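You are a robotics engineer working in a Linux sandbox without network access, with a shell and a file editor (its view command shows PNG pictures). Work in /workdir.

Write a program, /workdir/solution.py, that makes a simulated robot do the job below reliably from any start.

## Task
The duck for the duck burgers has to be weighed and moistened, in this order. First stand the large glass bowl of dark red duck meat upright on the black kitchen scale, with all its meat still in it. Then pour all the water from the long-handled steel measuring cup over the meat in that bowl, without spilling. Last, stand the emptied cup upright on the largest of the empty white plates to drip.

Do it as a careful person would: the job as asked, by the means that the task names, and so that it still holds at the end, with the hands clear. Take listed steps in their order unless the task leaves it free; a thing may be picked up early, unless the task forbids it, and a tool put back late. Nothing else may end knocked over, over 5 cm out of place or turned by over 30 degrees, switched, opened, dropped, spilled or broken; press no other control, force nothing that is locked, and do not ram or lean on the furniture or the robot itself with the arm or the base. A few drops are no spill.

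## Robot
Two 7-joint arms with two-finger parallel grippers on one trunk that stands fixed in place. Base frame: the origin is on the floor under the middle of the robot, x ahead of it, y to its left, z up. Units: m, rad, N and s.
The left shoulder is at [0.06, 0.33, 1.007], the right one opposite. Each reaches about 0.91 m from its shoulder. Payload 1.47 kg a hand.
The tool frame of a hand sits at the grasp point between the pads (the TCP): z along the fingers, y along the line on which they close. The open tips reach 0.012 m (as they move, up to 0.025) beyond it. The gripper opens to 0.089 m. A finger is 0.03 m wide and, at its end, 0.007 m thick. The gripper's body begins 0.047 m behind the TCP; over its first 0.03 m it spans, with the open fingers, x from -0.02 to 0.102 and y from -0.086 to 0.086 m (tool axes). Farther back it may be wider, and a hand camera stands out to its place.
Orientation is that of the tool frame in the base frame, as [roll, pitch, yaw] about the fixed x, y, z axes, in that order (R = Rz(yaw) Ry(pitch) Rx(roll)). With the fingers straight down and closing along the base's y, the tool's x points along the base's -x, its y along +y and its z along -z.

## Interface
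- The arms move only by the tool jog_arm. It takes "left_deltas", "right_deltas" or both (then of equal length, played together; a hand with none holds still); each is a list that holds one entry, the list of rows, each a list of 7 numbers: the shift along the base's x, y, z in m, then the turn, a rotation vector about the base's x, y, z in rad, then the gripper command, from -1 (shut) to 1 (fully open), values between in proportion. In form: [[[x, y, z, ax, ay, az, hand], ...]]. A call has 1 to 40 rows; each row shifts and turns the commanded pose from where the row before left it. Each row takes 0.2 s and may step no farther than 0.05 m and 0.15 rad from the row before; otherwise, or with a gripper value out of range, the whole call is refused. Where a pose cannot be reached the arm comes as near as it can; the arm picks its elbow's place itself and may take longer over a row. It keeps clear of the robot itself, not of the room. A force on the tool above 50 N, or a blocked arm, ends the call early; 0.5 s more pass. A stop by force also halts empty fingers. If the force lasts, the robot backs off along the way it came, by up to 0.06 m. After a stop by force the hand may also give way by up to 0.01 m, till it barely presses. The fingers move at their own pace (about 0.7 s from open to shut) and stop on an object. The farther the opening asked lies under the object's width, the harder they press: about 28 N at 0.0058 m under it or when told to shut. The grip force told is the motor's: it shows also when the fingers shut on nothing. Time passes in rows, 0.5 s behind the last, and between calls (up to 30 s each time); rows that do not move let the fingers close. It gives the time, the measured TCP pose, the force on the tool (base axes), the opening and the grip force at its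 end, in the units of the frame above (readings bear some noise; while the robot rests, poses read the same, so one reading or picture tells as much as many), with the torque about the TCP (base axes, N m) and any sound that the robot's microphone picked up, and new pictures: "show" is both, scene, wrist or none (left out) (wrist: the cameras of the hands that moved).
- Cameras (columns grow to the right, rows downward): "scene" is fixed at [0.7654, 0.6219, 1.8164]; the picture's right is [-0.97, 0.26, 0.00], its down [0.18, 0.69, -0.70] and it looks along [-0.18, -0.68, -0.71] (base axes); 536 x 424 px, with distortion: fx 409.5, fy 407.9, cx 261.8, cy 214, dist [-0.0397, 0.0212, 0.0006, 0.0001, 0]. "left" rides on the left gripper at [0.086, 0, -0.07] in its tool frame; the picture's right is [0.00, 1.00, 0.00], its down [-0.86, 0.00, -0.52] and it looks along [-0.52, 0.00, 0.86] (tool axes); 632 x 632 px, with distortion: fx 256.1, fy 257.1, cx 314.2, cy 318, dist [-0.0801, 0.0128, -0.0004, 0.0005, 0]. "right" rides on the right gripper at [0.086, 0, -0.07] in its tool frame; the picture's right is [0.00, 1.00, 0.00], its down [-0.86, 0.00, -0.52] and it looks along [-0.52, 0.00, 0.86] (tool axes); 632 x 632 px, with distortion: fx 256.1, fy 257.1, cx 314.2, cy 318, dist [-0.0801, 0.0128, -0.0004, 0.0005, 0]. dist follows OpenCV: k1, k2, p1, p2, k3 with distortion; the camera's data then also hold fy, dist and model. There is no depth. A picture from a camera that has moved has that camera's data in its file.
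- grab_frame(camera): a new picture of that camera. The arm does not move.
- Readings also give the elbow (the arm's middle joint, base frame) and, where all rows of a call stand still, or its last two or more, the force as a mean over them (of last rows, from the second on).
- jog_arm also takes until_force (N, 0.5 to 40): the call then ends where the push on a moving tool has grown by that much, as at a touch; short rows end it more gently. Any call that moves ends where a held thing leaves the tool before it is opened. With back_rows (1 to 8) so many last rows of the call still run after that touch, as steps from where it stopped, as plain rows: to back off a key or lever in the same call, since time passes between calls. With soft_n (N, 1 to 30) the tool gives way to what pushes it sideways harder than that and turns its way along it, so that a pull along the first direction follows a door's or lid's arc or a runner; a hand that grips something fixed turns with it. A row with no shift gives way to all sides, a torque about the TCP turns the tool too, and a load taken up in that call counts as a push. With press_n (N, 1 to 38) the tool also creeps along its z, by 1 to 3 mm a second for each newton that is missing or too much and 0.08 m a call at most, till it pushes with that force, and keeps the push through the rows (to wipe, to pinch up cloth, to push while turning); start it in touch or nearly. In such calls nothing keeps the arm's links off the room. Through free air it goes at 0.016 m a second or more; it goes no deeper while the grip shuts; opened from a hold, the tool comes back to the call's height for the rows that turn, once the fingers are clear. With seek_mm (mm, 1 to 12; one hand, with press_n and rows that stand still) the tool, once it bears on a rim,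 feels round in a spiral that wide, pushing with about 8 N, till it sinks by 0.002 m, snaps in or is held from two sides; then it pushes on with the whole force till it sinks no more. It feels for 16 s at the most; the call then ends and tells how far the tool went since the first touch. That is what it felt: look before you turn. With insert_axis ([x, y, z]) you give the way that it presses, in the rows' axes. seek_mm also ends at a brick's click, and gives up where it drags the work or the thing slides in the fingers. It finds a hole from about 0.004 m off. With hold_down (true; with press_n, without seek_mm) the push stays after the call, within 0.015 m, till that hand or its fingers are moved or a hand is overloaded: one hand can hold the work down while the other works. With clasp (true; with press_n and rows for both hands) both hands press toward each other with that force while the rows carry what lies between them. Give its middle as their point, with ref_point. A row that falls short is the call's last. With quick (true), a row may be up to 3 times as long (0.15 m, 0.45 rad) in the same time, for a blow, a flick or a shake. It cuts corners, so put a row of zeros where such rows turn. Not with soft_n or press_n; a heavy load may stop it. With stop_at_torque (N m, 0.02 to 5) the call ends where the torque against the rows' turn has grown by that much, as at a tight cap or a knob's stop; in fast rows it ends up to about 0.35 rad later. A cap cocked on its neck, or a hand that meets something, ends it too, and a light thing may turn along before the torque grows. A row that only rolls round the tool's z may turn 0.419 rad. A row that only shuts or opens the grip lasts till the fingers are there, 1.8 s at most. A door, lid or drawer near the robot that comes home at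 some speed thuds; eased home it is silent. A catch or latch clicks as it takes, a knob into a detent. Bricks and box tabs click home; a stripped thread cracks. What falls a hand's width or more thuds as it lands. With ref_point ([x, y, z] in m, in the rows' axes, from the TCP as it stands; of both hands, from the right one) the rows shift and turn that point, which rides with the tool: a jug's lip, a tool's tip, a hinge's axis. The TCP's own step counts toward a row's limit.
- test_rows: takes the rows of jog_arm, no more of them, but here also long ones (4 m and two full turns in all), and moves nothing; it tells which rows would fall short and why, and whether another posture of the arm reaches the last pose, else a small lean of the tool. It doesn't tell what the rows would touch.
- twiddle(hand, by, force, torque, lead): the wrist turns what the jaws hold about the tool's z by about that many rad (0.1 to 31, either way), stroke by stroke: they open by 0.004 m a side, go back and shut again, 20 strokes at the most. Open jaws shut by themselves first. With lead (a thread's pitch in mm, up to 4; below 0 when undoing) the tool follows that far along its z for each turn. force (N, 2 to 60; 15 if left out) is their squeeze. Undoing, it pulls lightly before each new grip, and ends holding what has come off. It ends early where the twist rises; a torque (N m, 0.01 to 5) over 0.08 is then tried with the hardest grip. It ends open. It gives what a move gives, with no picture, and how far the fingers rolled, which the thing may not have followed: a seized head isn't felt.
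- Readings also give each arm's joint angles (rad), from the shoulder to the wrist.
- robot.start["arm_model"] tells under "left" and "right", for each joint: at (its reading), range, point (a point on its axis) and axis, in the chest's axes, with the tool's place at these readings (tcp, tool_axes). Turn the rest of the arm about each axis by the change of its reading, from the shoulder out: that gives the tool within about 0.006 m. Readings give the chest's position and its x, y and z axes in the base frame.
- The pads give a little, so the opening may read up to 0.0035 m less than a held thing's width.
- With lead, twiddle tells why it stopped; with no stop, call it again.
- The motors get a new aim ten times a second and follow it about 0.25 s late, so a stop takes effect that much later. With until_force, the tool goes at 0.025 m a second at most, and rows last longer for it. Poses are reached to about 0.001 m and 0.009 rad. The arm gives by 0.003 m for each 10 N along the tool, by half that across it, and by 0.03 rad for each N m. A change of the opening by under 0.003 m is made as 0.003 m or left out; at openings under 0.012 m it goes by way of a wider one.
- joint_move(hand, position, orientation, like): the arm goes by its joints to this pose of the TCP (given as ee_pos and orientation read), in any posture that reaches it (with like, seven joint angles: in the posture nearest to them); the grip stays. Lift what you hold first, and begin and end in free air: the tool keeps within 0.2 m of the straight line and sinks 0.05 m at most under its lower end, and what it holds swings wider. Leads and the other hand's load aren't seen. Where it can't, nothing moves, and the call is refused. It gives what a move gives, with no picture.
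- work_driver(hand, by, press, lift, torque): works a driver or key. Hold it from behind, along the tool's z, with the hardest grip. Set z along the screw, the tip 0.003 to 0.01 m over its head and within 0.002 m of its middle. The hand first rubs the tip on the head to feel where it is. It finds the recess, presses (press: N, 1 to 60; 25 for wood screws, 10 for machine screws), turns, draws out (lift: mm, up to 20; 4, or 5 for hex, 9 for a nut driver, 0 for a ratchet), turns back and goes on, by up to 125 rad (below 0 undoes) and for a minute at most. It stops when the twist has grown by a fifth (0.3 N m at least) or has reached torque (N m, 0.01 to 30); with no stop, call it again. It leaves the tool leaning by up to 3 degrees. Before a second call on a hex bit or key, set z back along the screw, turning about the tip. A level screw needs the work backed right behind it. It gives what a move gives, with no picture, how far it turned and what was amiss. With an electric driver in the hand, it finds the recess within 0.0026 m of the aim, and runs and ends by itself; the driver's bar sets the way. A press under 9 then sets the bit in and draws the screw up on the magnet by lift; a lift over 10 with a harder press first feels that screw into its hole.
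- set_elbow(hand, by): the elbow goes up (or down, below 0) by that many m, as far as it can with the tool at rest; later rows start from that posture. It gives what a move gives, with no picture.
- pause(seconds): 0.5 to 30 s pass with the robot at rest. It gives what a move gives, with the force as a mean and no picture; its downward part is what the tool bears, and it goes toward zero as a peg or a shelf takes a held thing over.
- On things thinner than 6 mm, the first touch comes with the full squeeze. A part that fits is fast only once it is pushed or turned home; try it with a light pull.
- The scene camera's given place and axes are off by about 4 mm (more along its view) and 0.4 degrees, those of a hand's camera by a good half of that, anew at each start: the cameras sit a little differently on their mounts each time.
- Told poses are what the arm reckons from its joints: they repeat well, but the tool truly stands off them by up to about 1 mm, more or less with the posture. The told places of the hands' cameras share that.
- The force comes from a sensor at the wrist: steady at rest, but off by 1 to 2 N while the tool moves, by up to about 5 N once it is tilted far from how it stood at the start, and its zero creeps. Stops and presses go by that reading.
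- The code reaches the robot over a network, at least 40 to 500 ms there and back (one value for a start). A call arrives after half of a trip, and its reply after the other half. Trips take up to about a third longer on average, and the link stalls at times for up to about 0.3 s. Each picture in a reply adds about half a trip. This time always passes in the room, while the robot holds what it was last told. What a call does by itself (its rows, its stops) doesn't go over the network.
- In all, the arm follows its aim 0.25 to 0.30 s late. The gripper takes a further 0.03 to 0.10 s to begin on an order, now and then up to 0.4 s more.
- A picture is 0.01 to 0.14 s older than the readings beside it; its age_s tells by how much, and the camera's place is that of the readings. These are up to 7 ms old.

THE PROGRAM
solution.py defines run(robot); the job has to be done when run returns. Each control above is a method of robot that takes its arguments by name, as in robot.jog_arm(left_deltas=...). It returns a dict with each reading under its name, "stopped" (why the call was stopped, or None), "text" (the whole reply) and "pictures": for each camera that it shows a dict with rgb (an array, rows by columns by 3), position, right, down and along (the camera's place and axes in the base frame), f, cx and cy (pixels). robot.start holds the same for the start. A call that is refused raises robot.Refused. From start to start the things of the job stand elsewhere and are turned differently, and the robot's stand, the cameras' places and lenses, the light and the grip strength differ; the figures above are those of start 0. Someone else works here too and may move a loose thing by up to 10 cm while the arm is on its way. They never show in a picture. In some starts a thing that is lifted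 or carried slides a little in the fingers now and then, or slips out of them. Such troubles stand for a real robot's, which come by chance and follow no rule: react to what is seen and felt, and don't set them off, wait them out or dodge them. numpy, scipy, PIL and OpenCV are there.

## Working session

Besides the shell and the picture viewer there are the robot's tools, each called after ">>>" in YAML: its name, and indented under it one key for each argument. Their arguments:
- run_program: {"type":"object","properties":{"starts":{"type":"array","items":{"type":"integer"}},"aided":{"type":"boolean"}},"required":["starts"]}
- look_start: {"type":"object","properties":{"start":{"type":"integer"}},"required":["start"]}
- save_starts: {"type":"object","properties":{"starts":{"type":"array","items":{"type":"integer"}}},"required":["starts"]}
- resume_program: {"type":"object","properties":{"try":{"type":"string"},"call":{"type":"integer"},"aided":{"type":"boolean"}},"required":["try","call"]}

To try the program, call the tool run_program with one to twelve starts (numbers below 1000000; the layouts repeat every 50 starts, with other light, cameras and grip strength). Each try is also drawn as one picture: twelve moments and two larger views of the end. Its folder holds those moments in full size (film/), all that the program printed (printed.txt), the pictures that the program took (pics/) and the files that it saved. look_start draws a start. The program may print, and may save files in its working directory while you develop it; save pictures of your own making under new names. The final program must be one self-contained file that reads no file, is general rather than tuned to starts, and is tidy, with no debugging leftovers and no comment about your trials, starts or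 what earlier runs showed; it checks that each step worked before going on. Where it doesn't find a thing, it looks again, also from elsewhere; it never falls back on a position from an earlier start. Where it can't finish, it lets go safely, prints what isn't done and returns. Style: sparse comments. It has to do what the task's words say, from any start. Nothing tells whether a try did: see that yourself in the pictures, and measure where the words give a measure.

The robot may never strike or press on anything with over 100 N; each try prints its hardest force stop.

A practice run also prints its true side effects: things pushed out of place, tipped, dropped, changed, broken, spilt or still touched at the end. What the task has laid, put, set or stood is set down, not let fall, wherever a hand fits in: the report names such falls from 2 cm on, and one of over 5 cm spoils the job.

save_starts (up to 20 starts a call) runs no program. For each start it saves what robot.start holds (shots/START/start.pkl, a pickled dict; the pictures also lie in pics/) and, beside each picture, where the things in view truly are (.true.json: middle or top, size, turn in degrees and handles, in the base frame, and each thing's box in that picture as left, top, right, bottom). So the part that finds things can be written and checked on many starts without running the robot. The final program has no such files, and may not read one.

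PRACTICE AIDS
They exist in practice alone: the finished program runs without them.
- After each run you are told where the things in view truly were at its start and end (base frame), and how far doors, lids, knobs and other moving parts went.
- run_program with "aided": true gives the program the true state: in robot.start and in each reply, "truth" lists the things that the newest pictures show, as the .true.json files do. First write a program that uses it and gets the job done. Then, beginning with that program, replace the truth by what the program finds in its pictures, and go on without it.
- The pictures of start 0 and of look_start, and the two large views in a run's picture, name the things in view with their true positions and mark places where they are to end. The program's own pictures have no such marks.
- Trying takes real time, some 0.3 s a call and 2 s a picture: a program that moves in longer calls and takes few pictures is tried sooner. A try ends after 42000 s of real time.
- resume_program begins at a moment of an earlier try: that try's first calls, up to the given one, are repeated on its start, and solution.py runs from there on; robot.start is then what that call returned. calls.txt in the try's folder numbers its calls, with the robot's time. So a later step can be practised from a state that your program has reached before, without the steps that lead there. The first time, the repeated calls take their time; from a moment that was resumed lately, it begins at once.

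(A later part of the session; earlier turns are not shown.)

```bash
cd /workdir && mkdir -p dev && cat > dev/tab.py <<'E'
import json,glob,pickle,os
import numpy as np
for s in sorted(int(x) for x in os.listdir('shots')):
    th={}
    for f in glob.glob(f'shots/{s}/pics/*.true.json'):
        for t in json.load(open(f))['things']: th[t['name']]=t
    d=pickle.load(open(f'shots/{s}/start.pkl','rb'))
    print(s, 'cam',d['pictures']['scene']['position'],d['pictures']['scene']['along'],d['pictures']['scene']['f'],d['pictures']['scene']['rgb'].shape,d['chest position'],d['left_ee_pos'],d['right_ee_pos'])
    for n,t in th.items():
        print('    ',n,t.get('centre',t.get('top')),t.get('size'),t.get('yaw'),t.get('foot_top_z'),t.get('handles'))
E
python3 dev/tab.py
```

```text
0 cam [0.7654 0.6219 1.8164] [-0.1805 -0.681  -0.7097] 409.5 (424, 536, 3) [-0.0001, 0.0, 1.0068] [0.2949, 0.1249, 1.2833] [0.2697, -0.5351, 1.2698]
     large glass bowl [0.92, -0.269, 0.968] [0.156, 0.152, 0.076] 90.0 [0.93, 1.006] None
     kitchen scale pan [0.617, 0.215, 0.948] [0.146, 0.14] 90.0 None None
     measuring cup [0.545, 0.024, 0.956] [0.165, 0.078, 0.052] 83.0 [0.93, 0.982] [[0.551, 0.072, 0.98]]
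     side plate [0.805, -0.01, 0.936] [0.117, 0.117] 70.0 None None
     tomato ketchup bottle flip lid [0.565, 0.39, 1.13] None None None [[0.587, 0.39, 1.127]]
1 cam [ 0.9424 -0.6211  1.7758] [-0.5056  0.4444 -0.7396] 401.7 (424, 536, 3) [-0.0001, 0.0002, 1.007] [0.3314, 0.2089, 1.2719] [0.2904, -0.512, 1.2662]
     large glass bowl [0.77, -0.219, 0.968] [0.156, 0.152, 0.076] 90.0 [0.93, 1.006] None
     kitchen scale pan [0.467, 0.265, 0.948] [0.146, 0.14] 90.0 None None
     measuring cup [0.421, 0.014, 0.956] [0.165, 0.078, 0.052] -42.0 [0.93, 0.982] [[0.457, -0.018, 0.98]]
     side plate [0.7, 0.11, 0.936] [0.117, 0.117] 90.0 None None
     tomato ketchup bottle flip lid [0.415, 0.44, 1.13] None None None [[0.437, 0.44, 1.127]]
     tomato ketchup bottle [0.415, 0.44, 1.028] [0.082, 0.052, 0.195] 90.0 [0.93, 1.125] None
     kitchen scale [0.485, 0.265, 0.939] [0.17, 0.22, 0.018] 90.0 [0.93, 0.948] None
     kitchen scale tare button [0.571, 0.32, 0.949] None None None [[0.571, 0.32, 0.951]]
     half burger wrapper [0.536, -0.679, 0.947] None None None None
     mild mustard bottle [0.41, 0.54, 1.022] [0.062, 0.062, 0.185] 90.0 [0.93, 1.115] None
     beef burger half [0.539, -0.703, 0.948] None None None None
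2 cam [0.9223 0.5507 1.7421] [-0.4671 -0.6157 -0.6346] 460.1 (424, 536, 3) [0.0001, -0.0001, 1.007] [0.3616, 0.1496, 1.2372] [0.2867, -0.5175, 1.2861]
     large glass bowl [0.781, -0.168, 0.968] [0.156, 0.152, 0.076] -177.0 [0.93, 1.006] None
     kitchen scale pan [0.467, 0.265, 0.948] [0.146, 0.14] 90.0 None None
     measuring cup [0.458, 0.033, 0.956] [0.165, 0.078, 0.052] 53.0 [0.93, 0.982] [[0.488, 0.072, 0.98]]
     side plate [0.659, 0.033, 0.94] [0.2, 0.197, 0.02] -179.0 [0.93, 0.95] None
     tomato ketchup bottle flip lid [0.415, 0.44, 1.13] None None None [[0.437, 0.44, 1.127]]
     kitchen scale [0.485, 0.265, 0.939] [0.17, 0.22, 0.018] 90.0 [0.93, 0.948] None
     tomato ketchup bottle [0.415, 0.44, 1.028] [0.082, 0.052, 0.195] 90.0 [0.93, 1.125] None
     kitchen scale tare button [0.571, 0.32, 0.949] None None None [[0.571, 0.32, 0.951]]
3 cam [0.7086 0.6671 1.763 ] [-0.1328 -0.7174 -0.6839] 423.6 (424, 536, 3) [0.0002, 0.0001, 1.007] [0.2967, 0.1208, 1.2963] [0.2731, -0.5315, 1.2476]
     large glass bowl [0.92, -0.269, 0.968] [0.156, 0.152, 0.076] 90.0 [0.93, 1.006] None
     kitchen scale pan [0.617, 0.215, 0.948] [0.146, 0.14] 90.0 None None
     measuring cup [0.564, 0.005, 0.956] [0.165, 0.078, 0.052] 78.0 [0.93, 0.982] [[0.573, 0.053, 0.98]]
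     side plate [0.85, 0.06, 0.936] [0.117, 0.117] 90.0 None None
     tomato ketchup bottle flip lid [0.565, 0.39, 1.13] None None None [[0.587, 0.39, 1.127]]
4 cam [ 1.1802 -0.1107  1.8752] [-0.6296  0.0187 -0.7767] 426.9 (424, 536, 3) [-0.0, 0.0001, 1.0072] [0.3413, 0.1908, 1.2633] [0.3996, -0.5422, 1.2562]
     large glass bowl [0.77, -0.119, 0.968] [0.156, 0.152, 0.076] 90.0 [0.93, 1.006] None
     kitchen scale pan [0.467, 0.365, 0.948] [0.146, 0.14] 90.0 None None
     measuring cup [0.452, 0.135, 0.956] [0.165, 0.078, 0.052] -8.0 [0.93, 0.982] [[0.5, 0.129, 0.98]]
     side plate [0.681, 0.07, 0.936] [0.117, 0.117] 0.0 None None
     half burger wrapper [0.541, -0.664, 0.946] None None None None
     beef burger half [0.54, -0.638, 0.948] None None None None
     tomato ketchup bottle flip lid [0.415, 0.54, 1.13] None None None [[0.437, 0.54, 1.127]]
     processor start key [0.725, -0.499, 1.044] None None None [[0.725, -0.499, 1.046]]
     kitchen scale [0.485, 0.365, 0.939] [0.17, 0.22, 0.018] 90.0 [0.93, 0.948] None
     processor pulse key [0.743, -0.529, 1.044] None None None [[0.743, -0.529, 1.046]]
     processor stop key [0.761, -0.559, 1.044] None None None [[0.761, -0.559, 1.046]]
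     tomato ketchup bottle [0.415, 0.54, 1.028] [0.082, 0.052, 0.195] 90.0 [0.93, 1.125] None
     glass herb bowl [0.485, -0.1, 0.958] [0.124, 0.121, 0.055] 90.0 [0.93, 0.985] None
5 cam [ 0.9113 -0.5678  1.9061] [-0.4439  0.3684 -0.8168] 414.1 (424, 536, 3) [-0.0001, -0.0002, 1.007] [0.2897, 0.1387, 1.2743] [0.3695, -0.5844, 1.216]
     large glass bowl [0.77, -0.219, 0.968] [0.156, 0.152, 0.076] 90.0 [0.93, 1.006] None
     kitchen scale pan [0.467, 0.265, 0.948] [0.146, 0.14] 90.0 None None
     measuring cup [0.431, -0.036, 0.956] [0.165, 0.078, 0.052] -104.0 [0.93, 0.982] [[0.419, -0.083, 0.98]]
     side plate [0.7, 0.11, 0.936] [0.117, 0.117] 90.0 None None
     half burger wrapper [0.542, -0.764, 0.946] None None None None
     beef burger half [0.54, -0.738, 0.948] None None None None
     tomato ketchup bottle flip lid [0.415, 0.44, 1.13] None None None [[0.437, 0.44, 1.127]]
     processor start key [0.726, -0.599, 1.044] None None None [[0.725, -0.599, 1.046]]
     kitchen scale [0.485, 0.265, 0.939] [0.17, 0.22, 0.018] 90.0 [0.93, 0.948] None
     processor pulse key [0.744, -0.629, 1.044] None None None [[0.743, -0.629, 1.046]]
     tomato ketchup bottle [0.415, 0.44, 1.028] [0.082, 0.052, 0.195] 90.0 [0.93, 1.125] None
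     processor stop key [0.762, -0.659, 1.044] None None None [[0.761, -0.659, 1.046]]
     portion scoop [0.629, -0.344, 0.942] [0.052, 0.231, 0.026] 97.0 [0.926, 0.957] None
     scoop thumb lever [0.594, -0.318, 0.949] None None None None
6 cam [ 1.3964 -0.5275  1.6648] [-0.7337  0.2837 -0.6174] 485.9 (424, 536, 3) [0.0003, -0.0001, 1.0071] [0.3769, 0.1075, 1.2154] [0.2671, -0.5387, 1.2436]
     large glass bowl [0.92, -0.269, 0.968] [0.156, 0.152, 0.076] 90.0 [0.93, 1.006] None
     kitchen scale pan [0.617, 0.215, 0.948] [0.146, 0.14] 90.0 None None
     measuring cup [0.591, -0.008, 0.956] [0.165, 0.078, 0.052] -17.0 [0.93, 0.982] [[0.638, -0.023, 0.98]]
     side plate [0.809, -0.063, 0.936] [0.117, 0.117] -84.0 None None
     tomato ketchup bottle flip lid [0.565, 0.39, 1.13] None None None [[0.587, 0.39, 1.127]]
     kitchen scale [0.635, 0.215, 0.939] [0.17, 0.22, 0.018] 90.0 [0.93, 0.948] None
     tomato ketchup bottle [0.565, 0.39, 1.028] [0.082, 0.052, 0.195] 90.0 [0.93, 1.125] None
7 cam [ 0.4413 -0.9655  1.6743] [ 0.1527  0.8147 -0.5594] 453.9 (424, 536, 3) [-0.0, -0.0002, 1.0069] [0.2965, 0.1207, 1.2714] [0.2652, -0.5408, 1.2403]
     large glass bowl [0.92, -0.269, 0.968] [0.156, 0.152, 0.076] 90.0 [0.93, 1.006] None
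     kitchen scale pan [0.617, 0.215, 0.948] [0.146, 0.14] 90.0 None None
     measuring cup [0.555, -0.017, 0.956] [0.165, 0.078, 0.052] 77.0 [0.93, 0.982] [[0.566, 0.031, 0.98]]
     side plate [0.852, -0.051, 0.936] [0.117, 0.117] -98.0 None None
     tomato ketchup bottle flip lid [0.565, 0.39, 1.13] None None None [[0.587, 0.39, 1.127]]
8 cam [ 1.3671 -0.1387  1.8254] [-0.6849 -0.009  -0.7285] 441.8 (424, 536, 3) [0.0001, 0.0001, 1.007] [0.2847, 0.1474, 1.282] [0.3562, -0.5994, 1.217]
     large glass bowl [0.941, -0.257, 0.968] [0.156, 0.152, 0.076] -92.0 [0.93, 1.006] None
     kitchen scale pan [0.617, 0.215, 0.948] [0.146, 0.14] 90.0 None None
     measuring cup [0.572, -0.006, 0.956] [0.165, 0.078, 0.052] -104.0 [0.93, 0.982] [[0.56, -0.053, 0.98]]
     side plate [0.85, 0.06, 0.936] [0.117, 0.117] 90.0 None None
     tomato ketchup bottle flip lid [0.565, 0.39, 1.13] None None None [[0.587, 0.39, 1.127]]
     half burger wrapper [0.686, -0.729, 0.947] None None None None
9 cam [ 0.9283 -0.7506  1.8954] [-0.394   0.4762 -0.7862] 411.7 (424, 536, 3) [0.0001, 0.0, 1.0069] [0.3534, 0.1674, 1.245] [0.2681, -0.5367, 1.2996]
     large glass bowl [0.92, -0.269, 0.968] [0.156, 0.152, 0.076] 90.0 [0.93, 1.006] None
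     kitchen scale pan [0.617, 0.215, 0.948] [0.146, 0.14] 90.0 None None
     measuring cup [0.594, -0.023, 0.956] [0.165, 0.078, 0.052] -165.0 [0.93, 0.982] [[0.547, -0.036, 0.98]]
     side plate [0.837, -0.036, 0.936] [0.117, 0.117] 2.0 None None
     tomato ketchup bottle flip lid [0.565, 0.39, 1.13] None None None [[0.587, 0.39, 1.127]]
     tomato ketchup bottle [0.565, 0.39, 1.028] [0.082, 0.052, 0.195] 90.0 [0.93, 1.125] None
     kitchen scale [0.635, 0.215, 0.939] [0.17, 0.22, 0.018] 90.0 [0.93, 0.948] None
10 cam [ 1.086  -1.0159  2.1178] [-0.4159  0.5285 -0.7401] 547.6 (424, 536, 3) [0.0002, 0.0, 1.0071] [0.3057, 0.0956, 1.2859] [0.3271, -0.6283, 1.216]
     large glass bowl [0.92, -0.319, 0.968] [0.156, 0.152, 0.076] 90.0 [0.93, 1.006] None
     kitchen scale pan [0.617, 0.165, 0.948] [0.146, 0.14] 90.0 None None
     measuring cup [0.594, -0.002, 0.956] [0.165, 0.078, 0.052] 18.0 [0.93, 0.982] [[0.641, 0.013, 0.98]]
     side plate [0.829, -0.105, 0.936] [0.117, 0.117] 180.0 None None
     tomato ketchup bottle flip lid [0.565, 0.34, 1.13] None None None [[0.587, 0.34, 1.127]]
     tomato ketchup bottle [0.565, 0.34, 1.028] [0.082, 0.052, 0.195] 90.0 [0.93, 1.125] None
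11 cam [ 1.1141 -0.6501  1.8389] [-0.5311  0.4396 -0.7244] 394.9 (424, 536, 3) [-0.0001, 0.0002, 1.0071] [0.2725, 0.1689, 1.2974] [0.2857, -0.5177, 1.2469]
     large glass bowl [0.921, -0.201, 0.968] [0.156, 0.152, 0.076] -1.0 [0.93, 1.006] None
     kitchen scale pan [0.617, 0.265, 0.948] [0.146, 0.14] 90.0 None None
     measuring cup [0.668, 0.024, 0.956] [0.165, 0.078, 0.052] 112.0 [0.93, 0.982] [[0.65, 0.07, 0.98]]
     side plate [0.85, 0.11, 0.936] [0.117, 0.117] 90.0 None None
     tomato ketchup bottle flip lid [0.565, 0.44, 1.13] None None None [[0.587, 0.44, 1.127]]
12 cam [1.3805 0.2351 1.7415] [-0.6989 -0.3277 -0.6358] 511.5 (424, 536, 3) [-0.0001, -0.0001, 1.007] [0.3647, 0.1429, 1.2163] [0.3484, -0.6078, 1.2159]
     large glass bowl [0.92, -0.269, 0.968] [0.156, 0.152, 0.076] 90.0 [0.93, 1.006] None
     kitchen scale pan [0.617, 0.215, 0.948] [0.146, 0.14] 90.0 None None
     measuring cup [0.636, -0.03, 0.956] [0.165, 0.078, 0.052] 93.0 [0.93, 0.982] [[0.633, 0.019, 0.98]]
     side plate [0.85, 0.06, 0.936] [0.117, 0.117] 90.0 None None
     tomato ketchup bottle flip lid [0.565, 0.39, 1.13] None None None [[0.587, 0.39, 1.127]]
     tomato ketchup bottle [0.565, 0.39, 1.028] [0.082, 0.052, 0.195] 90.0 [0.93, 1.125] None
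     kitchen scale [0.635, 0.215, 0.939] [0.17, 0.22, 0.018] 90.0 [0.93, 0.948] None
     half burger wrapper [0.686, -0.729, 0.947] None None None None
13 cam [0.775  0.4867 1.9475] [-0.173  -0.5754 -0.7994] 384.1 (424, 536, 3) [0.0001, 0.0001, 1.0071] [0.3068, 0.0931, 1.284] [0.2634, -0.5423, 1.2856]
     large glass bowl [0.92, -0.269, 0.968] [0.156, 0.152, 0.076] 90.0 [0.93, 1.006] None
     kitchen scale pan [0.617, 0.215, 0.948] [0.146, 0.14] 90.0 None None
     measuring cup [0.607, -0.079, 0.956] [0.165, 0.078, 0.052] 75.0 [0.93, 0.982] [[0.62, -0.032, 0.98]]
     side plate [0.82, -0.011, 0.936] [0.117, 0.117] -15.0 None None
     tomato ketchup bottle flip lid [0.565, 0.39, 1.13] None None None [[0.587, 0.39, 1.127]]
14 cam [ 1.0586 -0.6804  1.8706] [-0.4647  0.4225 -0.7782] 419.9 (424, 536, 3) [0.0001, -0.0, 1.007] [0.3663, 0.1401, 1.2172] [0.2783, -0.5267, 1.2383]
     large glass bowl [0.933, -0.239, 0.968] [0.156, 0.152, 0.076] -1.0 [0.93, 1.006] None
     kitchen scale pan [0.617, 0.215, 0.948] [0.146, 0.14] 90.0 None None
     measuring cup [0.631, 0.032, 0.956] [0.165, 0.078, 0.052] 137.0 [0.93, 0.982] [[0.596, 0.065, 0.98]]
     side plate [0.85, 0.06, 0.936] [0.117, 0.117] 90.0 None None
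     tomato ketchup bottle flip lid [0.565, 0.39, 1.13] None None None [[0.587, 0.39, 1.127]]
     tomato ketchup bottle [0.565, 0.39, 1.028] [0.082, 0.052, 0.195] 90.0 [0.93, 1.125] None
     kitchen scale [0.635, 0.215, 0.939] [0.17, 0.22, 0.018] 90.0 [0.93, 0.948] None
15 cam [1.5093 0.0671 2.1931] [-0.6253 -0.1322 -0.7691] 548.1 (424, 536, 3) [0.0, -0.0001, 1.0069] [0.361, 0.152, 1.2154] [0.3467, -0.6098, 1.2371]
     large glass bowl [0.92, -0.269, 0.968] [0.156, 0.152, 0.076] 90.0 [0.93, 1.006] None
     kitchen scale pan [0.617, 0.215, 0.948] [0.146, 0.14] 90.0 None None
     measuring cup [0.613, -0.025, 0.956] [0.165, 0.078, 0.052] -134.0 [0.93, 0.982] [[0.579, -0.06, 0.98]]
     side plate [0.843, -0.012, 0.936] [0.117, 0.117] 5.0 None None
     tomato ketchup bottle flip lid [0.565, 0.39, 1.13] None None None [[0.587, 0.39, 1.127]]
     tomato ketchup bottle [0.565, 0.39, 1.028] [0.082, 0.052, 0.195] 90.0 [0.93, 1.125] None
     kitchen scale [0.635, 0.215, 0.939] [0.17, 0.22, 0.018] 90.0 [0.93, 0.948] None
     mild mustard bottle [0.56, 0.49, 1.022] [0.062, 0.062, 0.185] 90.0 [0.93, 1.115] None
16 cam [ 1.4125 -0.1477  1.7997] [-0.7106  0.02   -0.7033] 495.5 (424, 536, 3) [0.0001, -0.0, 1.0069] [0.3492, 0.1766, 1.2577] [0.3711, -0.5821, 1.2161]
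     large glass bowl [0.92, -0.219, 0.968] [0.156, 0.152, 0.076] 90.0 [0.93, 1.006] None
     kitchen scale pan [0.617, 0.265, 0.948] [0.146, 0.14] 90.0 None None
     measuring cup [0.58, 0.074, 0.956] [0.165, 0.078, 0.052] -78.0 [0.93, 0.982] [[0.59, 0.026, 0.98]]
     side plate [0.783, 0.054, 0.936] [0.117, 0.117] 1.0 None None
     tomato ketchup bottle flip lid [0.565, 0.44, 1.13] None None None [[0.587, 0.44, 1.127]]
     tomato ketchup bottle [0.565, 0.44, 1.028] [0.082, 0.052, 0.195] 90.0 [0.93, 1.125] None
     half burger wrapper [0.686, -0.679, 0.947] None None None None
     beef burger half [0.69, -0.738, 0.948] None None None None
     kitchen scale [0.635, 0.265, 0.939] [0.17, 0.22, 0.018] 90.0 [0.93, 0.948] None
17 cam [ 1.4631 -0.1276  1.7202] [-0.7875  0.0097 -0.6163] 466.1 (424, 536, 3) [-0.0001, -0.0, 1.0071] [0.2924, 0.1319, 1.3128] [0.2691, -0.5361, 1.2588]
     large glass bowl [0.92, -0.269, 0.968] [0.156, 0.152, 0.076] 90.0 [0.93, 1.006] None
     kitchen scale pan [0.617, 0.215, 0.948] [0.146, 0.14] 90.0 None None
     measuring cup [0.57, -0.018, 0.956] [0.165, 0.078, 0.052] 48.0 [0.93, 0.982] [[0.603, 0.019, 0.98]]
     side plate [0.83, 0.006, 0.936] [0.117, 0.117] 83.0 None None
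     tomato ketchup bottle flip lid [0.565, 0.39, 1.13] None None None [[0.587, 0.39, 1.127]]
18 cam [ 0.7965 -0.9702  1.7258] [-0.2726  0.7262 -0.6311] 401.3 (424, 536, 3) [-0.0001, 0.0001, 1.0069] [0.3012, 0.1105, 1.2555] [0.2505, -0.5532, 1.2981]
     large glass bowl [0.92, -0.319, 0.968] [0.156, 0.152, 0.076] 90.0 [0.93, 1.006] None
     kitchen scale pan [0.617, 0.165, 0.948] [0.146, 0.14] 90.0 None None
     measuring cup [0.548, -0.124, 0.956] [0.165, 0.078, 0.052] -104.0 [0.93, 0.982] [[0.536, -0.171, 0.98]]
     side plate [0.795, -0.077, 0.936] [0.117, 0.117] 96.0 None None
     tomato ketchup bottle flip lid [0.565, 0.34, 1.13] None None None [[0.587, 0.34, 1.127]]
     tomato ketchup bottle [0.565, 0.34, 1.028] [0.082, 0.052, 0.195] 90.0 [0.93, 1.125] None
19 cam [ 1.3955 -0.5738  1.6173] [-0.7571  0.3302 -0.5637] 440.4 (424, 536, 3) [0.0001, 0.0001, 1.0069] [0.2971, 0.1191, 1.2924] [0.2643, -0.5409, 1.2503]
< truncated lines 161-181 >
...chup bottle flip lid [0.565, 0.34, 1.13] None None None [[0.587, 0.34, 1.127]]
     tomato ketchup bottle [0.565, 0.34, 1.028] [0.082, 0.052, 0.195] 90.0 [0.93, 1.125] None
     kitchen scale [0.635, 0.165, 0.939] [0.17, 0.22, 0.018] 90.0 [0.93, 0.948] None
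     glass herb bowl [0.635, -0.3, 0.958] [0.124, 0.121, 0.055] 90.0 [0.93, 0.985] None
     mild mustard bottle [0.56, 0.44, 1.022] [0.062, 0.062, 0.185] 90.0 [0.93, 1.115] None
22 cam [ 0.7329 -0.7648  1.9398] [-0.2055  0.5394 -0.8166] 418.2 (424, 536, 3) [-0.0001, -0.0002, 1.0069] [0.3061, 0.0952, 1.2779] [0.2649, -0.5404, 1.3128]
     large glass bowl [0.92, -0.319, 0.968] [0.156, 0.152, 0.076] 90.0 [0.93, 1.006] None
     kitchen scale pan [0.617, 0.165, 0.948] [0.146, 0.14] 90.0 None None
     measuring cup [0.621, -0.031, 0.956] [0.165, 0.078, 0.052] -119.0 [0.93, 0.982] [[0.598, -0.074, 0.98]]
     side plate [0.85, 0.01, 0.936] [0.117, 0.117] 90.0 None None
     tomato ketchup bottle flip lid [0.565, 0.34, 1.13] None None None [[0.587, 0.34, 1.127]]
     tomato ketchup bottle [0.565, 0.34, 1.028] [0.082, 0.052, 0.195] 90.0 [0.93, 1.125] None
23 cam [0.8249 0.6398 1.7153] [-0.2228 -0.7284 -0.6479] 481.1 (424, 536, 3) [-0.0001, -0.0001, 1.0069] [0.3655, 0.1394, 1.2159] [0.3285, -0.2132, 1.2159]
     large glass bowl [0.92, -0.319, 0.968] [0.156, 0.152, 0.076] 90.0 [0.93, 1.006] None
     kitchen scale pan [0.617, 0.165, 0.948] [0.146, 0.14] 90.0 None None
     measuring cup [0.563, -0.134, 0.956] [0.165, 0.078, 0.052] -109.0 [0.93, 0.982] [[0.547, -0.18, 0.98]]
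     side plate [0.802, -0.109, 0.936] [0.117, 0.117] 178.0 None None
     tomato ketchup bottle flip lid [0.565, 0.34, 1.13] None None None [[0.587, 0.34, 1.127]]
     tomato ketchup bottle [0.565, 0.34, 1.028] [0.082, 0.052, 0.195] 90.0 [0.93, 1.125] None
     kitchen scale [0.635, 0.165, 0.939] [0.17, 0.22, 0.018] 90.0 [0.93, 0.948] None
     glass herb bowl [0.635, -0.3, 0.958] [0.124, 0.121, 0.055] 90.0 [0.93, 0.985] None
     mild mustard bottle [0.56, 0.44, 1.022] [0.062, 0.062, 0.185] 90.0 [0.93, 1.115] None
24 cam [ 1.2513 -0.2611  1.8273] [-0.5658  0.2023 -0.7994] 386.7 (424, 536, 3) [0.0, 0.0002, 1.0068] [0.3553, 0.1645, 1.2478] [0.3526, -0.1692, 1.2159]
     large glass bowl [0.92, -0.269, 0.968] [0.156, 0.152, 0.076] 90.0 [0.93, 1.006] None
     kitchen scale pan [0.617, 0.215, 0.948] [0.146, 0.14] 90.0 None None
     measuring cup [0.607, -0.063, 0.956] [0.165, 0.078, 0.052] 52.0 [0.93, 0.982] [[0.637, -0.024, 0.98]]
     side plate [0.834, -0.052, 0.936] [0.117, 0.117] -81.0 None None
     tomato ketchup bottle flip lid [0.565, 0.39, 1.13] None None None [[0.587, 0.39, 1.127]]
     tomato ketchup bottle [0.565, 0.39, 1.028] [0.082, 0.052, 0.195] 90.0 [0.93, 1.125] None
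     glass herb bowl [0.635, -0.25, 0.958] [0.124, 0.121, 0.055] 90.0 [0.93, 0.985] None
     kitchen scale [0.635, 0.215, 0.939] [0.17, 0.22, 0.018] 90.0 [0.93, 0.948] None
25 cam [ 1.3032 -0.0783  1.7396] [-0.7498 -0.0487 -0.6598] 478.0 (424, 536, 3) [0.0001, -0.0001, 1.0069] [0.3023, 0.1063, 1.27] [0.3541, -0.6015, 1.2164]
     large glass bowl [0.77, -0.219, 0.968] [0.156, 0.152, 0.076] 90.0 [0.93, 1.006] None
     kitchen scale pan [0.467, 0.265, 0.948] [0.146, 0.14] 90.0 None None
     measuring cup [0.463, -0.024, 0.956] [0.165, 0.078, 0.052] 94.0 [0.93, 0.982] [[0.46, 0.025, 0.98]]
     side plate [0.631, 0.016, 0.936] [0.117, 0.117] -174.0 None None
     half burger wrapper [0.541, -0.764, 0.946] None None None None
     beef burger half [0.54, -0.738, 0.948] None None None None
     tomato ketchup bottle flip lid [0.415, 0.44, 1.13] None None None [[0.437, 0.44, 1.127]]
     kitchen scale [0.485, 0.265, 0.939] [0.17, 0.22, 0.018] 90.0 [0.93, 0.948] None
     processor start key [0.725, -0.599, 1.044] None None None [[0.725, -0.599, 1.046]]
     processor pulse key [0.743, -0.629, 1.044] None None None [[0.743, -0.629, 1.046]]
     tomato ketchup bottle [0.415, 0.44, 1.028] [0.082, 0.052, 0.195] 90.0 [0.93, 1.125] None
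     processor stop key [0.761, -0.659, 1.044] None None None [[0.761, -0.659, 1.046]]
26 cam [0.9601 0.4616 1.8695] [-0.3588 -0.5972 -0.7174] 430.5 (424, 536, 3) [0.0002, 0.0001, 1.007] [0.3046, 0.0994, 1.2642] [0.252, -0.5526, 1.2864]
     large glass bowl [0.92, -0.319, 0.968] [0.156, 0.152, 0.076] 90.0 [0.93, 1.006] None
     kitchen scale pan [0.617, 0.165, 0.948] [0.146, 0.14] 90.0 None None
     measuring cup [0.582, -0.084, 0.956] [0.165, 0.078, 0.052] -15.0 [0.93, 0.982] [[0.629, -0.096, 0.98]]
     side plate [0.835, -0.092, 0.936] [0.117, 0.117] 3.0 None None
     tomato ketchup bottle flip lid [0.565, 0.34, 1.13] None None None [[0.587, 0.34, 1.127]]
     tomato ketchup bottle [0.565, 0.34, 1.028] [0.082, 0.052, 0.195] 90.0 [0.93, 1.125] None
27 cam [ 0.5353 -0.8743  1.6626] [-0.0324  0.8262 -0.5624] 484.8 (424, 536, 3) [-0.0, 0.0001, 1.0071] [0.3245, 0.2192, 1.2171] [0.2959, -0.5048, 1.2683]
     large glass bowl [0.778, -0.188, 0.968] [0.156, 0.152, 0.076] -102.0 [0.93, 1.006] None
     kitchen scale pan [0.467, 0.265, 0.948] [0.146, 0.14] 90.0 None None
     measuring cup [0.458, 0.073, 0.956] [0.165, 0.078, 0.052] -17.0 [0.93, 0.982] [[0.505, 0.059, 0.98]]
     side plate [0.7, 0.11, 0.936] [0.117, 0.117] 90.0 None None
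     tomato ketchup bottle flip lid [0.415, 0.44, 1.13] None None None [[0.437, 0.44, 1.127]]
     tomato ketchup bottle [0.415, 0.44, 1.028] [0.082, 0.052, 0.195] 90.0 [0.93, 1.125] None
     kitchen scale [0.485, 0.265, 0.939] [0.17, 0.22, 0.018] 90.0 [0.93, 0.948] None
     kitchen scale tare button [0.571, 0.32, 0.949] None None None [[0.571, 0.32, 0.951]]
     mild mustard bottle [0.41, 0.54, 1.022] [0.062, 0.062, 0.185] 90.0 [0.93, 1.115] None
     half burger wrapper [0.536, -0.679, 0.947] None None None None
     beef burger half [0.539, -0.704, 0.948] None None None None
28 cam [ 1.5184 -0.1736  1.6348] [-0.8316  0.0427 -0.5537] 516.9 (424, 536, 3) [-0.0, -0.0, 1.007] [0.3593, 0.1564, 1.2159] [0.2673, -0.5381, 1.2714]
     large glass bowl [0.92, -0.269, 0.968] [0.156, 0.152, 0.076] 90.0 [0.93, 1.006] None
     kitchen scale pan [0.617, 0.215, 0.948] [0.146, 0.14] 90.0 None None
     measuring cup [0.566, -0.041, 0.956] [0.165, 0.078, 0.052] -110.0 [0.93, 0.982] [[0.55, -0.087, 0.98]]
     side plate [0.801, -0.034, 0.936] [0.117, 0.117] -68.0 None None
     tomato ketchup bottle flip lid [0.565, 0.39, 1.13] None None None [[0.587, 0.39, 1.127]]
     tomato ketchup bottle [0.565, 0.39, 1.028] [0.082, 0.052, 0.195] 90.0 [0.93, 1.125] None
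     kitchen scale [0.635, 0.215, 0.939] [0.17, 0.22, 0.018] 90.0 [0.93, 0.948] None
     mild mustard bottle [0.56, 0.49, 1.022] [0.062, 0.062, 0.185] 90.0 [0.93, 1.115] None
29 cam [ 1.4825 -0.1994  1.6865] [-0.7973  0.061  -0.6005] 484.1 (424, 536, 3) [-0.0001, -0.0001, 1.0069] [0.3032, 0.1038, 1.282] [0.2722, -0.5333, 1.2643]
     large glass bowl [0.92, -0.269, 0.968] [0.156, 0.152, 0.076] 90.0 [0.93, 1.006] None
     kitchen scale pan [0.617, 0.215, 0.948] [0.146, 0.14] 90.0 None None
     measuring cup [0.62, -0.043, 0.956] [0.165, 0.078, 0.052] 162.0 [0.93, 0.982] [[0.573, -0.028, 0.98]]
     side plate [0.85, 0.06, 0.936] [0.117, 0.117] 90.0 None None
     tomato ketchup bottle flip lid [0.565, 0.39, 1.13] None None None [[0.587, 0.39, 1.127]]
30 cam [0.899  0.6906 1.6253] [-0.3047 -0.7903 -0.5315] 466.3 (424, 536, 3) [-0.0, 0.0, 1.007] [0.3024, 0.1053, 1.2693] [0.263, -0.5421, 1.3014]
     large glass bowl [0.92, -0.319, 0.968] [0.156, 0.152, 0.076] 90.0 [0.93, 1.006] None
     kitchen scale pan [0.617, 0.165, 0.948] [0.146, 0.14] 90.0 None None
     measuring cup [0.639, -0.059, 0.956] [0.165, 0.078, 0.052] -83.0 [0.93, 0.982] [[0.645, -0.107, 0.98]]
     side plate [0.85, 0.01, 0.936] [0.117, 0.117] 90.0 None None
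     tomato ketchup bottle flip lid [0.565, 0.34, 1.13] None None None [[0.587, 0.34, 1.127]]
     tomato ketchup bottle [0.565, 0.34, 1.028] [0.082, 0.052, 0.195] 90.0 [0.93, 1.125] None
31 cam [0.7413 0.702  1.7185] [-0.1572 -0.7523 -0.6398] 433.8 (424, 536, 3) [-0.0, 0.0, 1.007] [0.2962, 0.1217, 1.2713] [0.2764, -0.5287, 1.2613]
     large glass bowl [0.922, -0.226, 0.968] [0.156, 0.152, 0.076] -179.0 [0.93, 1.006] None
     kitchen scale pan [0.617, 0.215, 0.948] [0.146, 0.14] 90.0 None None
     measuring cup [0.619, -0.029, 0.956] [0.165, 0.078, 0.052] 179.0 [0.93, 0.982] [[0.57, -0.028, 0.98]]
     side plate [0.85, 0.06, 0.936] [0.117, 0.117] 90.0 None None
     tomato ketchup bottle flip lid [0.565, 0.39, 1.13] None None None [[0.587, 0.39, 1.127]]
32 cam [0.8183 0.5017 1.892 ] [-0.2131 -0.6282 -0.7483] 399.1 (424, 536, 3) [-0.0, 0.0001, 1.007] [0.3696, 0.1296, 1.2157] [0.2562, -0.5488, 1.3081]
     large glass bowl [0.92, -0.319, 0.968] [0.156, 0.152, 0.076] 90.0 [0.93, 1.006] None
     kitchen scale pan [0.617, 0.165, 0.948] [0.146, 0.14] 90.0 None None
     measuring cup [0.578, -0.05, 0.956] [0.165, 0.078, 0.052] -164.0 [0.93, 0.982] [[0.531, -0.063, 0.98]]
     side plate [0.809, -0.064, 0.936] [0.117, 0.117] 175.0 None None
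     tomato ketchup bottle flip lid [0.565, 0.34, 1.13] None None None [[0.587, 0.34, 1.127]]
     tomato ketchup bottle [0.565, 0.34, 1.028] [0.082, 0.052, 0.195] 90.0 [0.93, 1.125] None
     kitchen scale [0.635, 0.165, 0.939] [0.17, 0.22, 0.018] 90.0 [0.93, 0.948] None
     mild mustard bottle [0.56, 0.44, 1.022] [0.062, 0.062, 0.185] 90.0 [0.93, 1.115] None
33 cam [ 0.9491 -0.6764  1.9089] [-0.4045  0.4718 -0.7834] 436.5 (424, 536, 3) [0.0, 0.0, 1.0068] [0.2971, 0.1218, 1.2787] [0.3759, -0.5763, 1.2157]
     large glass bowl [0.92, -0.169, 0.968] [0.156, 0.152, 0.076] 90.0 [0.93, 1.006] None
     kitchen scale pan [0.617, 0.315, 0.948] [0.146, 0.14] 90.0 None None
     measuring cup [0.572, 0.018, 0.956] [0.165, 0.078, 0.052] -138.0 [0.93, 0.982] [[0.536, -0.015, 0.98]]
     side plate [0.784, 0.071, 0.936] [0.117, 0.117] 99.0 None None
     half burger wrapper [0.692, -0.714, 0.946] None None None None
     beef burger half [0.69, -0.688, 0.948] None None None None
34 cam [1.0113 0.6092 1.6966] [-0.3982 -0.6856 -0.6095] 471.3 (424, 536, 3) [-0.0002, 0.0001, 1.007] [0.3642, 0.1437, 1.2157] [0.3566, -0.5993, 1.2159]
     large glass bowl [0.92, -0.269, 0.968] [0.156, 0.152, 0.076] 90.0 [0.93, 1.006] None
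     kitchen scale pan [0.617, 0.215, 0.948] [0.146, 0.14] 90.0 None None
     measuring cup [0.647, 0.024, 0.956] [0.165, 0.078, 0.052] -17.0 [0.93, 0.982] [[0.693, 0.01, 0.98]]
     side plate [0.85, 0.06, 0.936] [0.117, 0.117] 90.0 None None
     tomato ketchup bottle flip lid [0.565, 0.39, 1.13] None None None [[0.587, 0.39, 1.127]]
     tomato ketchup bottle [0.565, 0.39, 1.028] [0.082, 0.052, 0.195] 90.0 [0.93, 1.125] None
     kitchen scale [0.635, 0.215, 0.939] [0.17, 0.22, 0.018] 90.0 [0.93, 0.948] None
     half burger wrapper [0.686, -0.729, 0.947] None None None None
35 cam [1.1206 0.4227 1.7898] [-0.5007 -0.5535 -0.6655] 461.3 (424, 536, 3) [0.0, -0.0, 1.007] [0.3112, 0.0756, 1.284] [0.2584, -0.5463, 1.2401]
     large glass bowl [0.92, -0.319, 0.968] [0.156, 0.152, 0.076] 90.0 [0.93, 1.006] None
     kitchen scale pan [0.617, 0.165, 0.948] [0.146, 0.14] 90.0 None None
     measuring cup [0.662, -0.073, 0.956] [0.165, 0.078, 0.052] 115.0 [0.93, 0.982] [[0.642, -0.028, 0.98]]
     side plate [0.85, 0.01, 0.936] [0.117, 0.117] 90.0 None None
     tomato ketchup bottle flip lid [0.565, 0.34, 1.13] None None None [[0.587, 0.34, 1.127]]
36 cam [1.264  0.3808 1.8053] [-0.616  -0.4293 -0.6605] 449.4 (424, 536, 3) [0.0, -0.0, 1.0069] [0.2863, 0.1425, 1.3014] [0.2813, -0.5232, 1.2814]
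     large glass bowl [0.92, -0.219, 0.968] [0.156, 0.152, 0.076] 90.0 [0.93, 1.006] None
     kitchen scale pan [0.617, 0.265, 0.948] [0.146, 0.14] 90.0 None None
     measuring cup [0.647, -0.068, 0.956] [0.165, 0.078, 0.052] -6.0 [0.93, 0.982] [[0.695, -0.073, 0.98]]
     side plate [0.85, 0.11, 0.936] [0.117, 0.117] 90.0 None None
     tomato ketchup bottle flip lid [0.565, 0.44, 1.13] None None None [[0.587, 0.44, 1.127]]
37 cam [ 1.244  -0.6389  1.7912] [-0.6116  0.3686 -0.7   ] 467.1 (424, 536, 3) [-0.0001, -0.0, 1.007] [0.3634, 0.1463, 1.2169] [0.3698, -0.5834, 1.2171]
     large glass bowl [0.92, -0.198, 0.968] [0.156, 0.152, 0.076] -177.0 [0.93, 1.006] None
     kitchen scale pan [0.617, 0.265, 0.948] [0.146, 0.14] 90.0 None None
     measuring cup [0.615, 0.058, 0.956] [0.165, 0.078, 0.052] -33.0 [0.93, 0.982] [[0.656, 0.031, 0.98]]
     side plate [0.836, 0.054, 0.936] [0.117, 0.117] -8.0 None None
     tomato ketchup bottle flip lid [0.565, 0.44, 1.13] None None None [[0.587, 0.44, 1.127]]
     kitchen scale [0.635, 0.265, 0.939] [0.17, 0.22, 0.018] 90.0 [0.93, 0.948] None
     tomato ketchup bottle [0.565, 0.44, 1.028] [0.082, 0.052, 0.195] 90.0 [0.93, 1.125] None
     half burger wrapper [0.686, -0.679, 0.947] None None None None
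     beef burger half [0.69, -0.738, 0.948] None None None None
38 cam [1.2287 0.0774 1.9498] [-0.6134 -0.1844 -0.768 ] 449.6 (424, 536, 3) [-0.0, -0.0, 1.0069] [0.3668, 0.138, 1.2163] [0.2682, -0.5368, 1.3042]
     large glass bowl [0.92, -0.269, 0.968] [0.156, 0.152, 0.076] 90.0 [0.93, 1.006] None
     kitchen scale pan [0.617, 0.215, 0.948] [0.146, 0.14] 90.0 None None
     measuring cup [0.553, 0.028, 0.956] [0.165, 0.078, 0.052] 82.0 [0.93, 0.982] [[0.559, 0.076, 0.98]]
     side plate [0.832, -0.043, 0.936] [0.117, 0.117] -92.0 None None
     tomato ketchup bottle flip lid [0.565, 0.39, 1.13] None None None [[0.587, 0.39, 1.127]]
     tomato ketchup bottle [0.565, 0.39, 1.028] [0.082, 0.052, 0.195] 90.0 [0.93, 1.125] None
     kitchen scale [0.635, 0.215, 0.939] [0.17, 0.22, 0.018] 90.0 [0.93, 0.948] None
39 cam [ 0.8034 -0.7494  1.8206] [-0.3553  0.58   -0.7331] 469.3 (424, 536, 3) [-0.0, -0.0, 1.0068] [0.3528, 0.17, 1.2158] [0.3783, -0.572, 1.2162]
     large glass bowl [0.77, -0.219, 0.968] [0.156, 0.152, 0.076] 90.0 [0.93, 1.006] None
     kitchen scale pan [0.467, 0.265, 0.948] [0.146, 0.14] 90.0 None None
     measuring cup [0.469, 0.087, 0.956] [0.165, 0.078, 0.052] 179.0 [0.93, 0.982] [[0.42, 0.087, 0.98]]
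     side plate [0.7, 0.11, 0.936] [0.117, 0.117] 90.0 None None
     tomato ketchup bottle flip lid [0.415, 0.44, 1.13] None None None [[0.437, 0.44, 1.127]]
     kitchen scale [0.485, 0.265, 0.939] [0.17, 0.22, 0.018] 90.0 [0.93, 0.948] None
     half burger wrapper [0.541, -0.764, 0.946] None None None None
     beef burger half [0.54, -0.738, 0.948] None None None None
     tomato ketchup bottle [0.415, 0.44, 1.028] [0.082, 0.052, 0.195] 90.0 [0.93, 1.125] None
     kitchen scale tare button [0.571, 0.32, 0.949] None None None [[0.571, 0.32, 0.951]]
     processor start key [0.725, -0.599, 1.044] None None None [[0.725, -0.599, 1.046]]
     processor pulse key [0.743, -0.629, 1.044] None None None [[0.743, -0.629, 1.046]]
     portion scoop [0.629, -0.344, 0.942] [0.052, 0.231, 0.026] 97.0 [0.926, 0.957] None
     scoop thumb lever [0.594, -0.318, 0.949] None None None None
```

>>> save_starts:
  starts: [40,41,42,43,44,45,46,47,48,49]

```text
shots/40: start.pkl, pics/000_scene.true.json, pics/000_right.true.json, pics/000_left.true.json
shots/41: start.pkl, pics/000_scene.true.json, pics/000_right.true.json, pics/000_left.true.json
shots/42: start.pkl, pics/000_scene.true.json, pics/000_right.true.json, pics/000_left.true.json
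shots/43: start.pkl, pics/000_scene.true.json, pics/000_right.true.json, pics/000_left.true.json
shots/44: start.pkl, pics/000_scene.true.json, pics/000_right.true.json, pics/000_left.true.json
shots/45: start.pkl, pics/000_scene.true.json, pics/000_right.true.json, pics/000_left.true.json
shots/46: start.pkl, pics/000_scene.true.json, pics/000_right.true.json, pics/000_left.true.json
shots/47: start.pkl, pics/000_scene.true.json, pics/000_right.true.json, pics/000_left.true.json
shots/48: start.pkl, pics/000_scene.true.json, pics/000_right.true.json, pics/000_left.true.json
shots/49: start.pkl, pics/000_scene.true.json, pics/000_right.true.json, pics/000_left.true.json
```

```bash
cd /workdir && cat > dev/mont.py <<'E'
import sys,pickle,numpy as np,cv2
def load(s): return pickle.load(open(f'/workdir/shots/{s}/start.pkl','rb'))
def mont(ims,cols,path,scale=1):
    h=max(i.shape[0] for i in ims);w=max(i.shape[1] for i in ims)
    rows=(len(ims)+cols-1)//cols
    M=np.zeros((rows*h,cols*w,3),np.uint8)
    for k,i in enumerate(ims):
        if i.ndim==2: i=np.dstack([i]*3)
        M[k//cols*h:k//cols*h+i.shape[0],k%cols*w:k%cols*w+i.shape[1]]=i
    if scale!=1: M=cv2.resize(M,None,fx=scale,fy=scale,interpolation=cv2.INTER_AREA if scale<1 else cv2.INTER_CUBIC)
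    cv2.imwrite(path,M[:,:,::-1])
if __name__=='__main__':
    ims=[]
    for s in sys.argv[2:]:
        i=load(s)['pictures'][sys.argv[1]]['rgb'].copy()
        cv2.putText(i,s,(5,25),0,0.8,(255,255,0),2);ims.append(i)
    mont(ims,3,'/tmp/m.png')
E
python3 dev/mont.py scene 1 2 4 5 6 7 8 10 15
```

```text
(no output)
```

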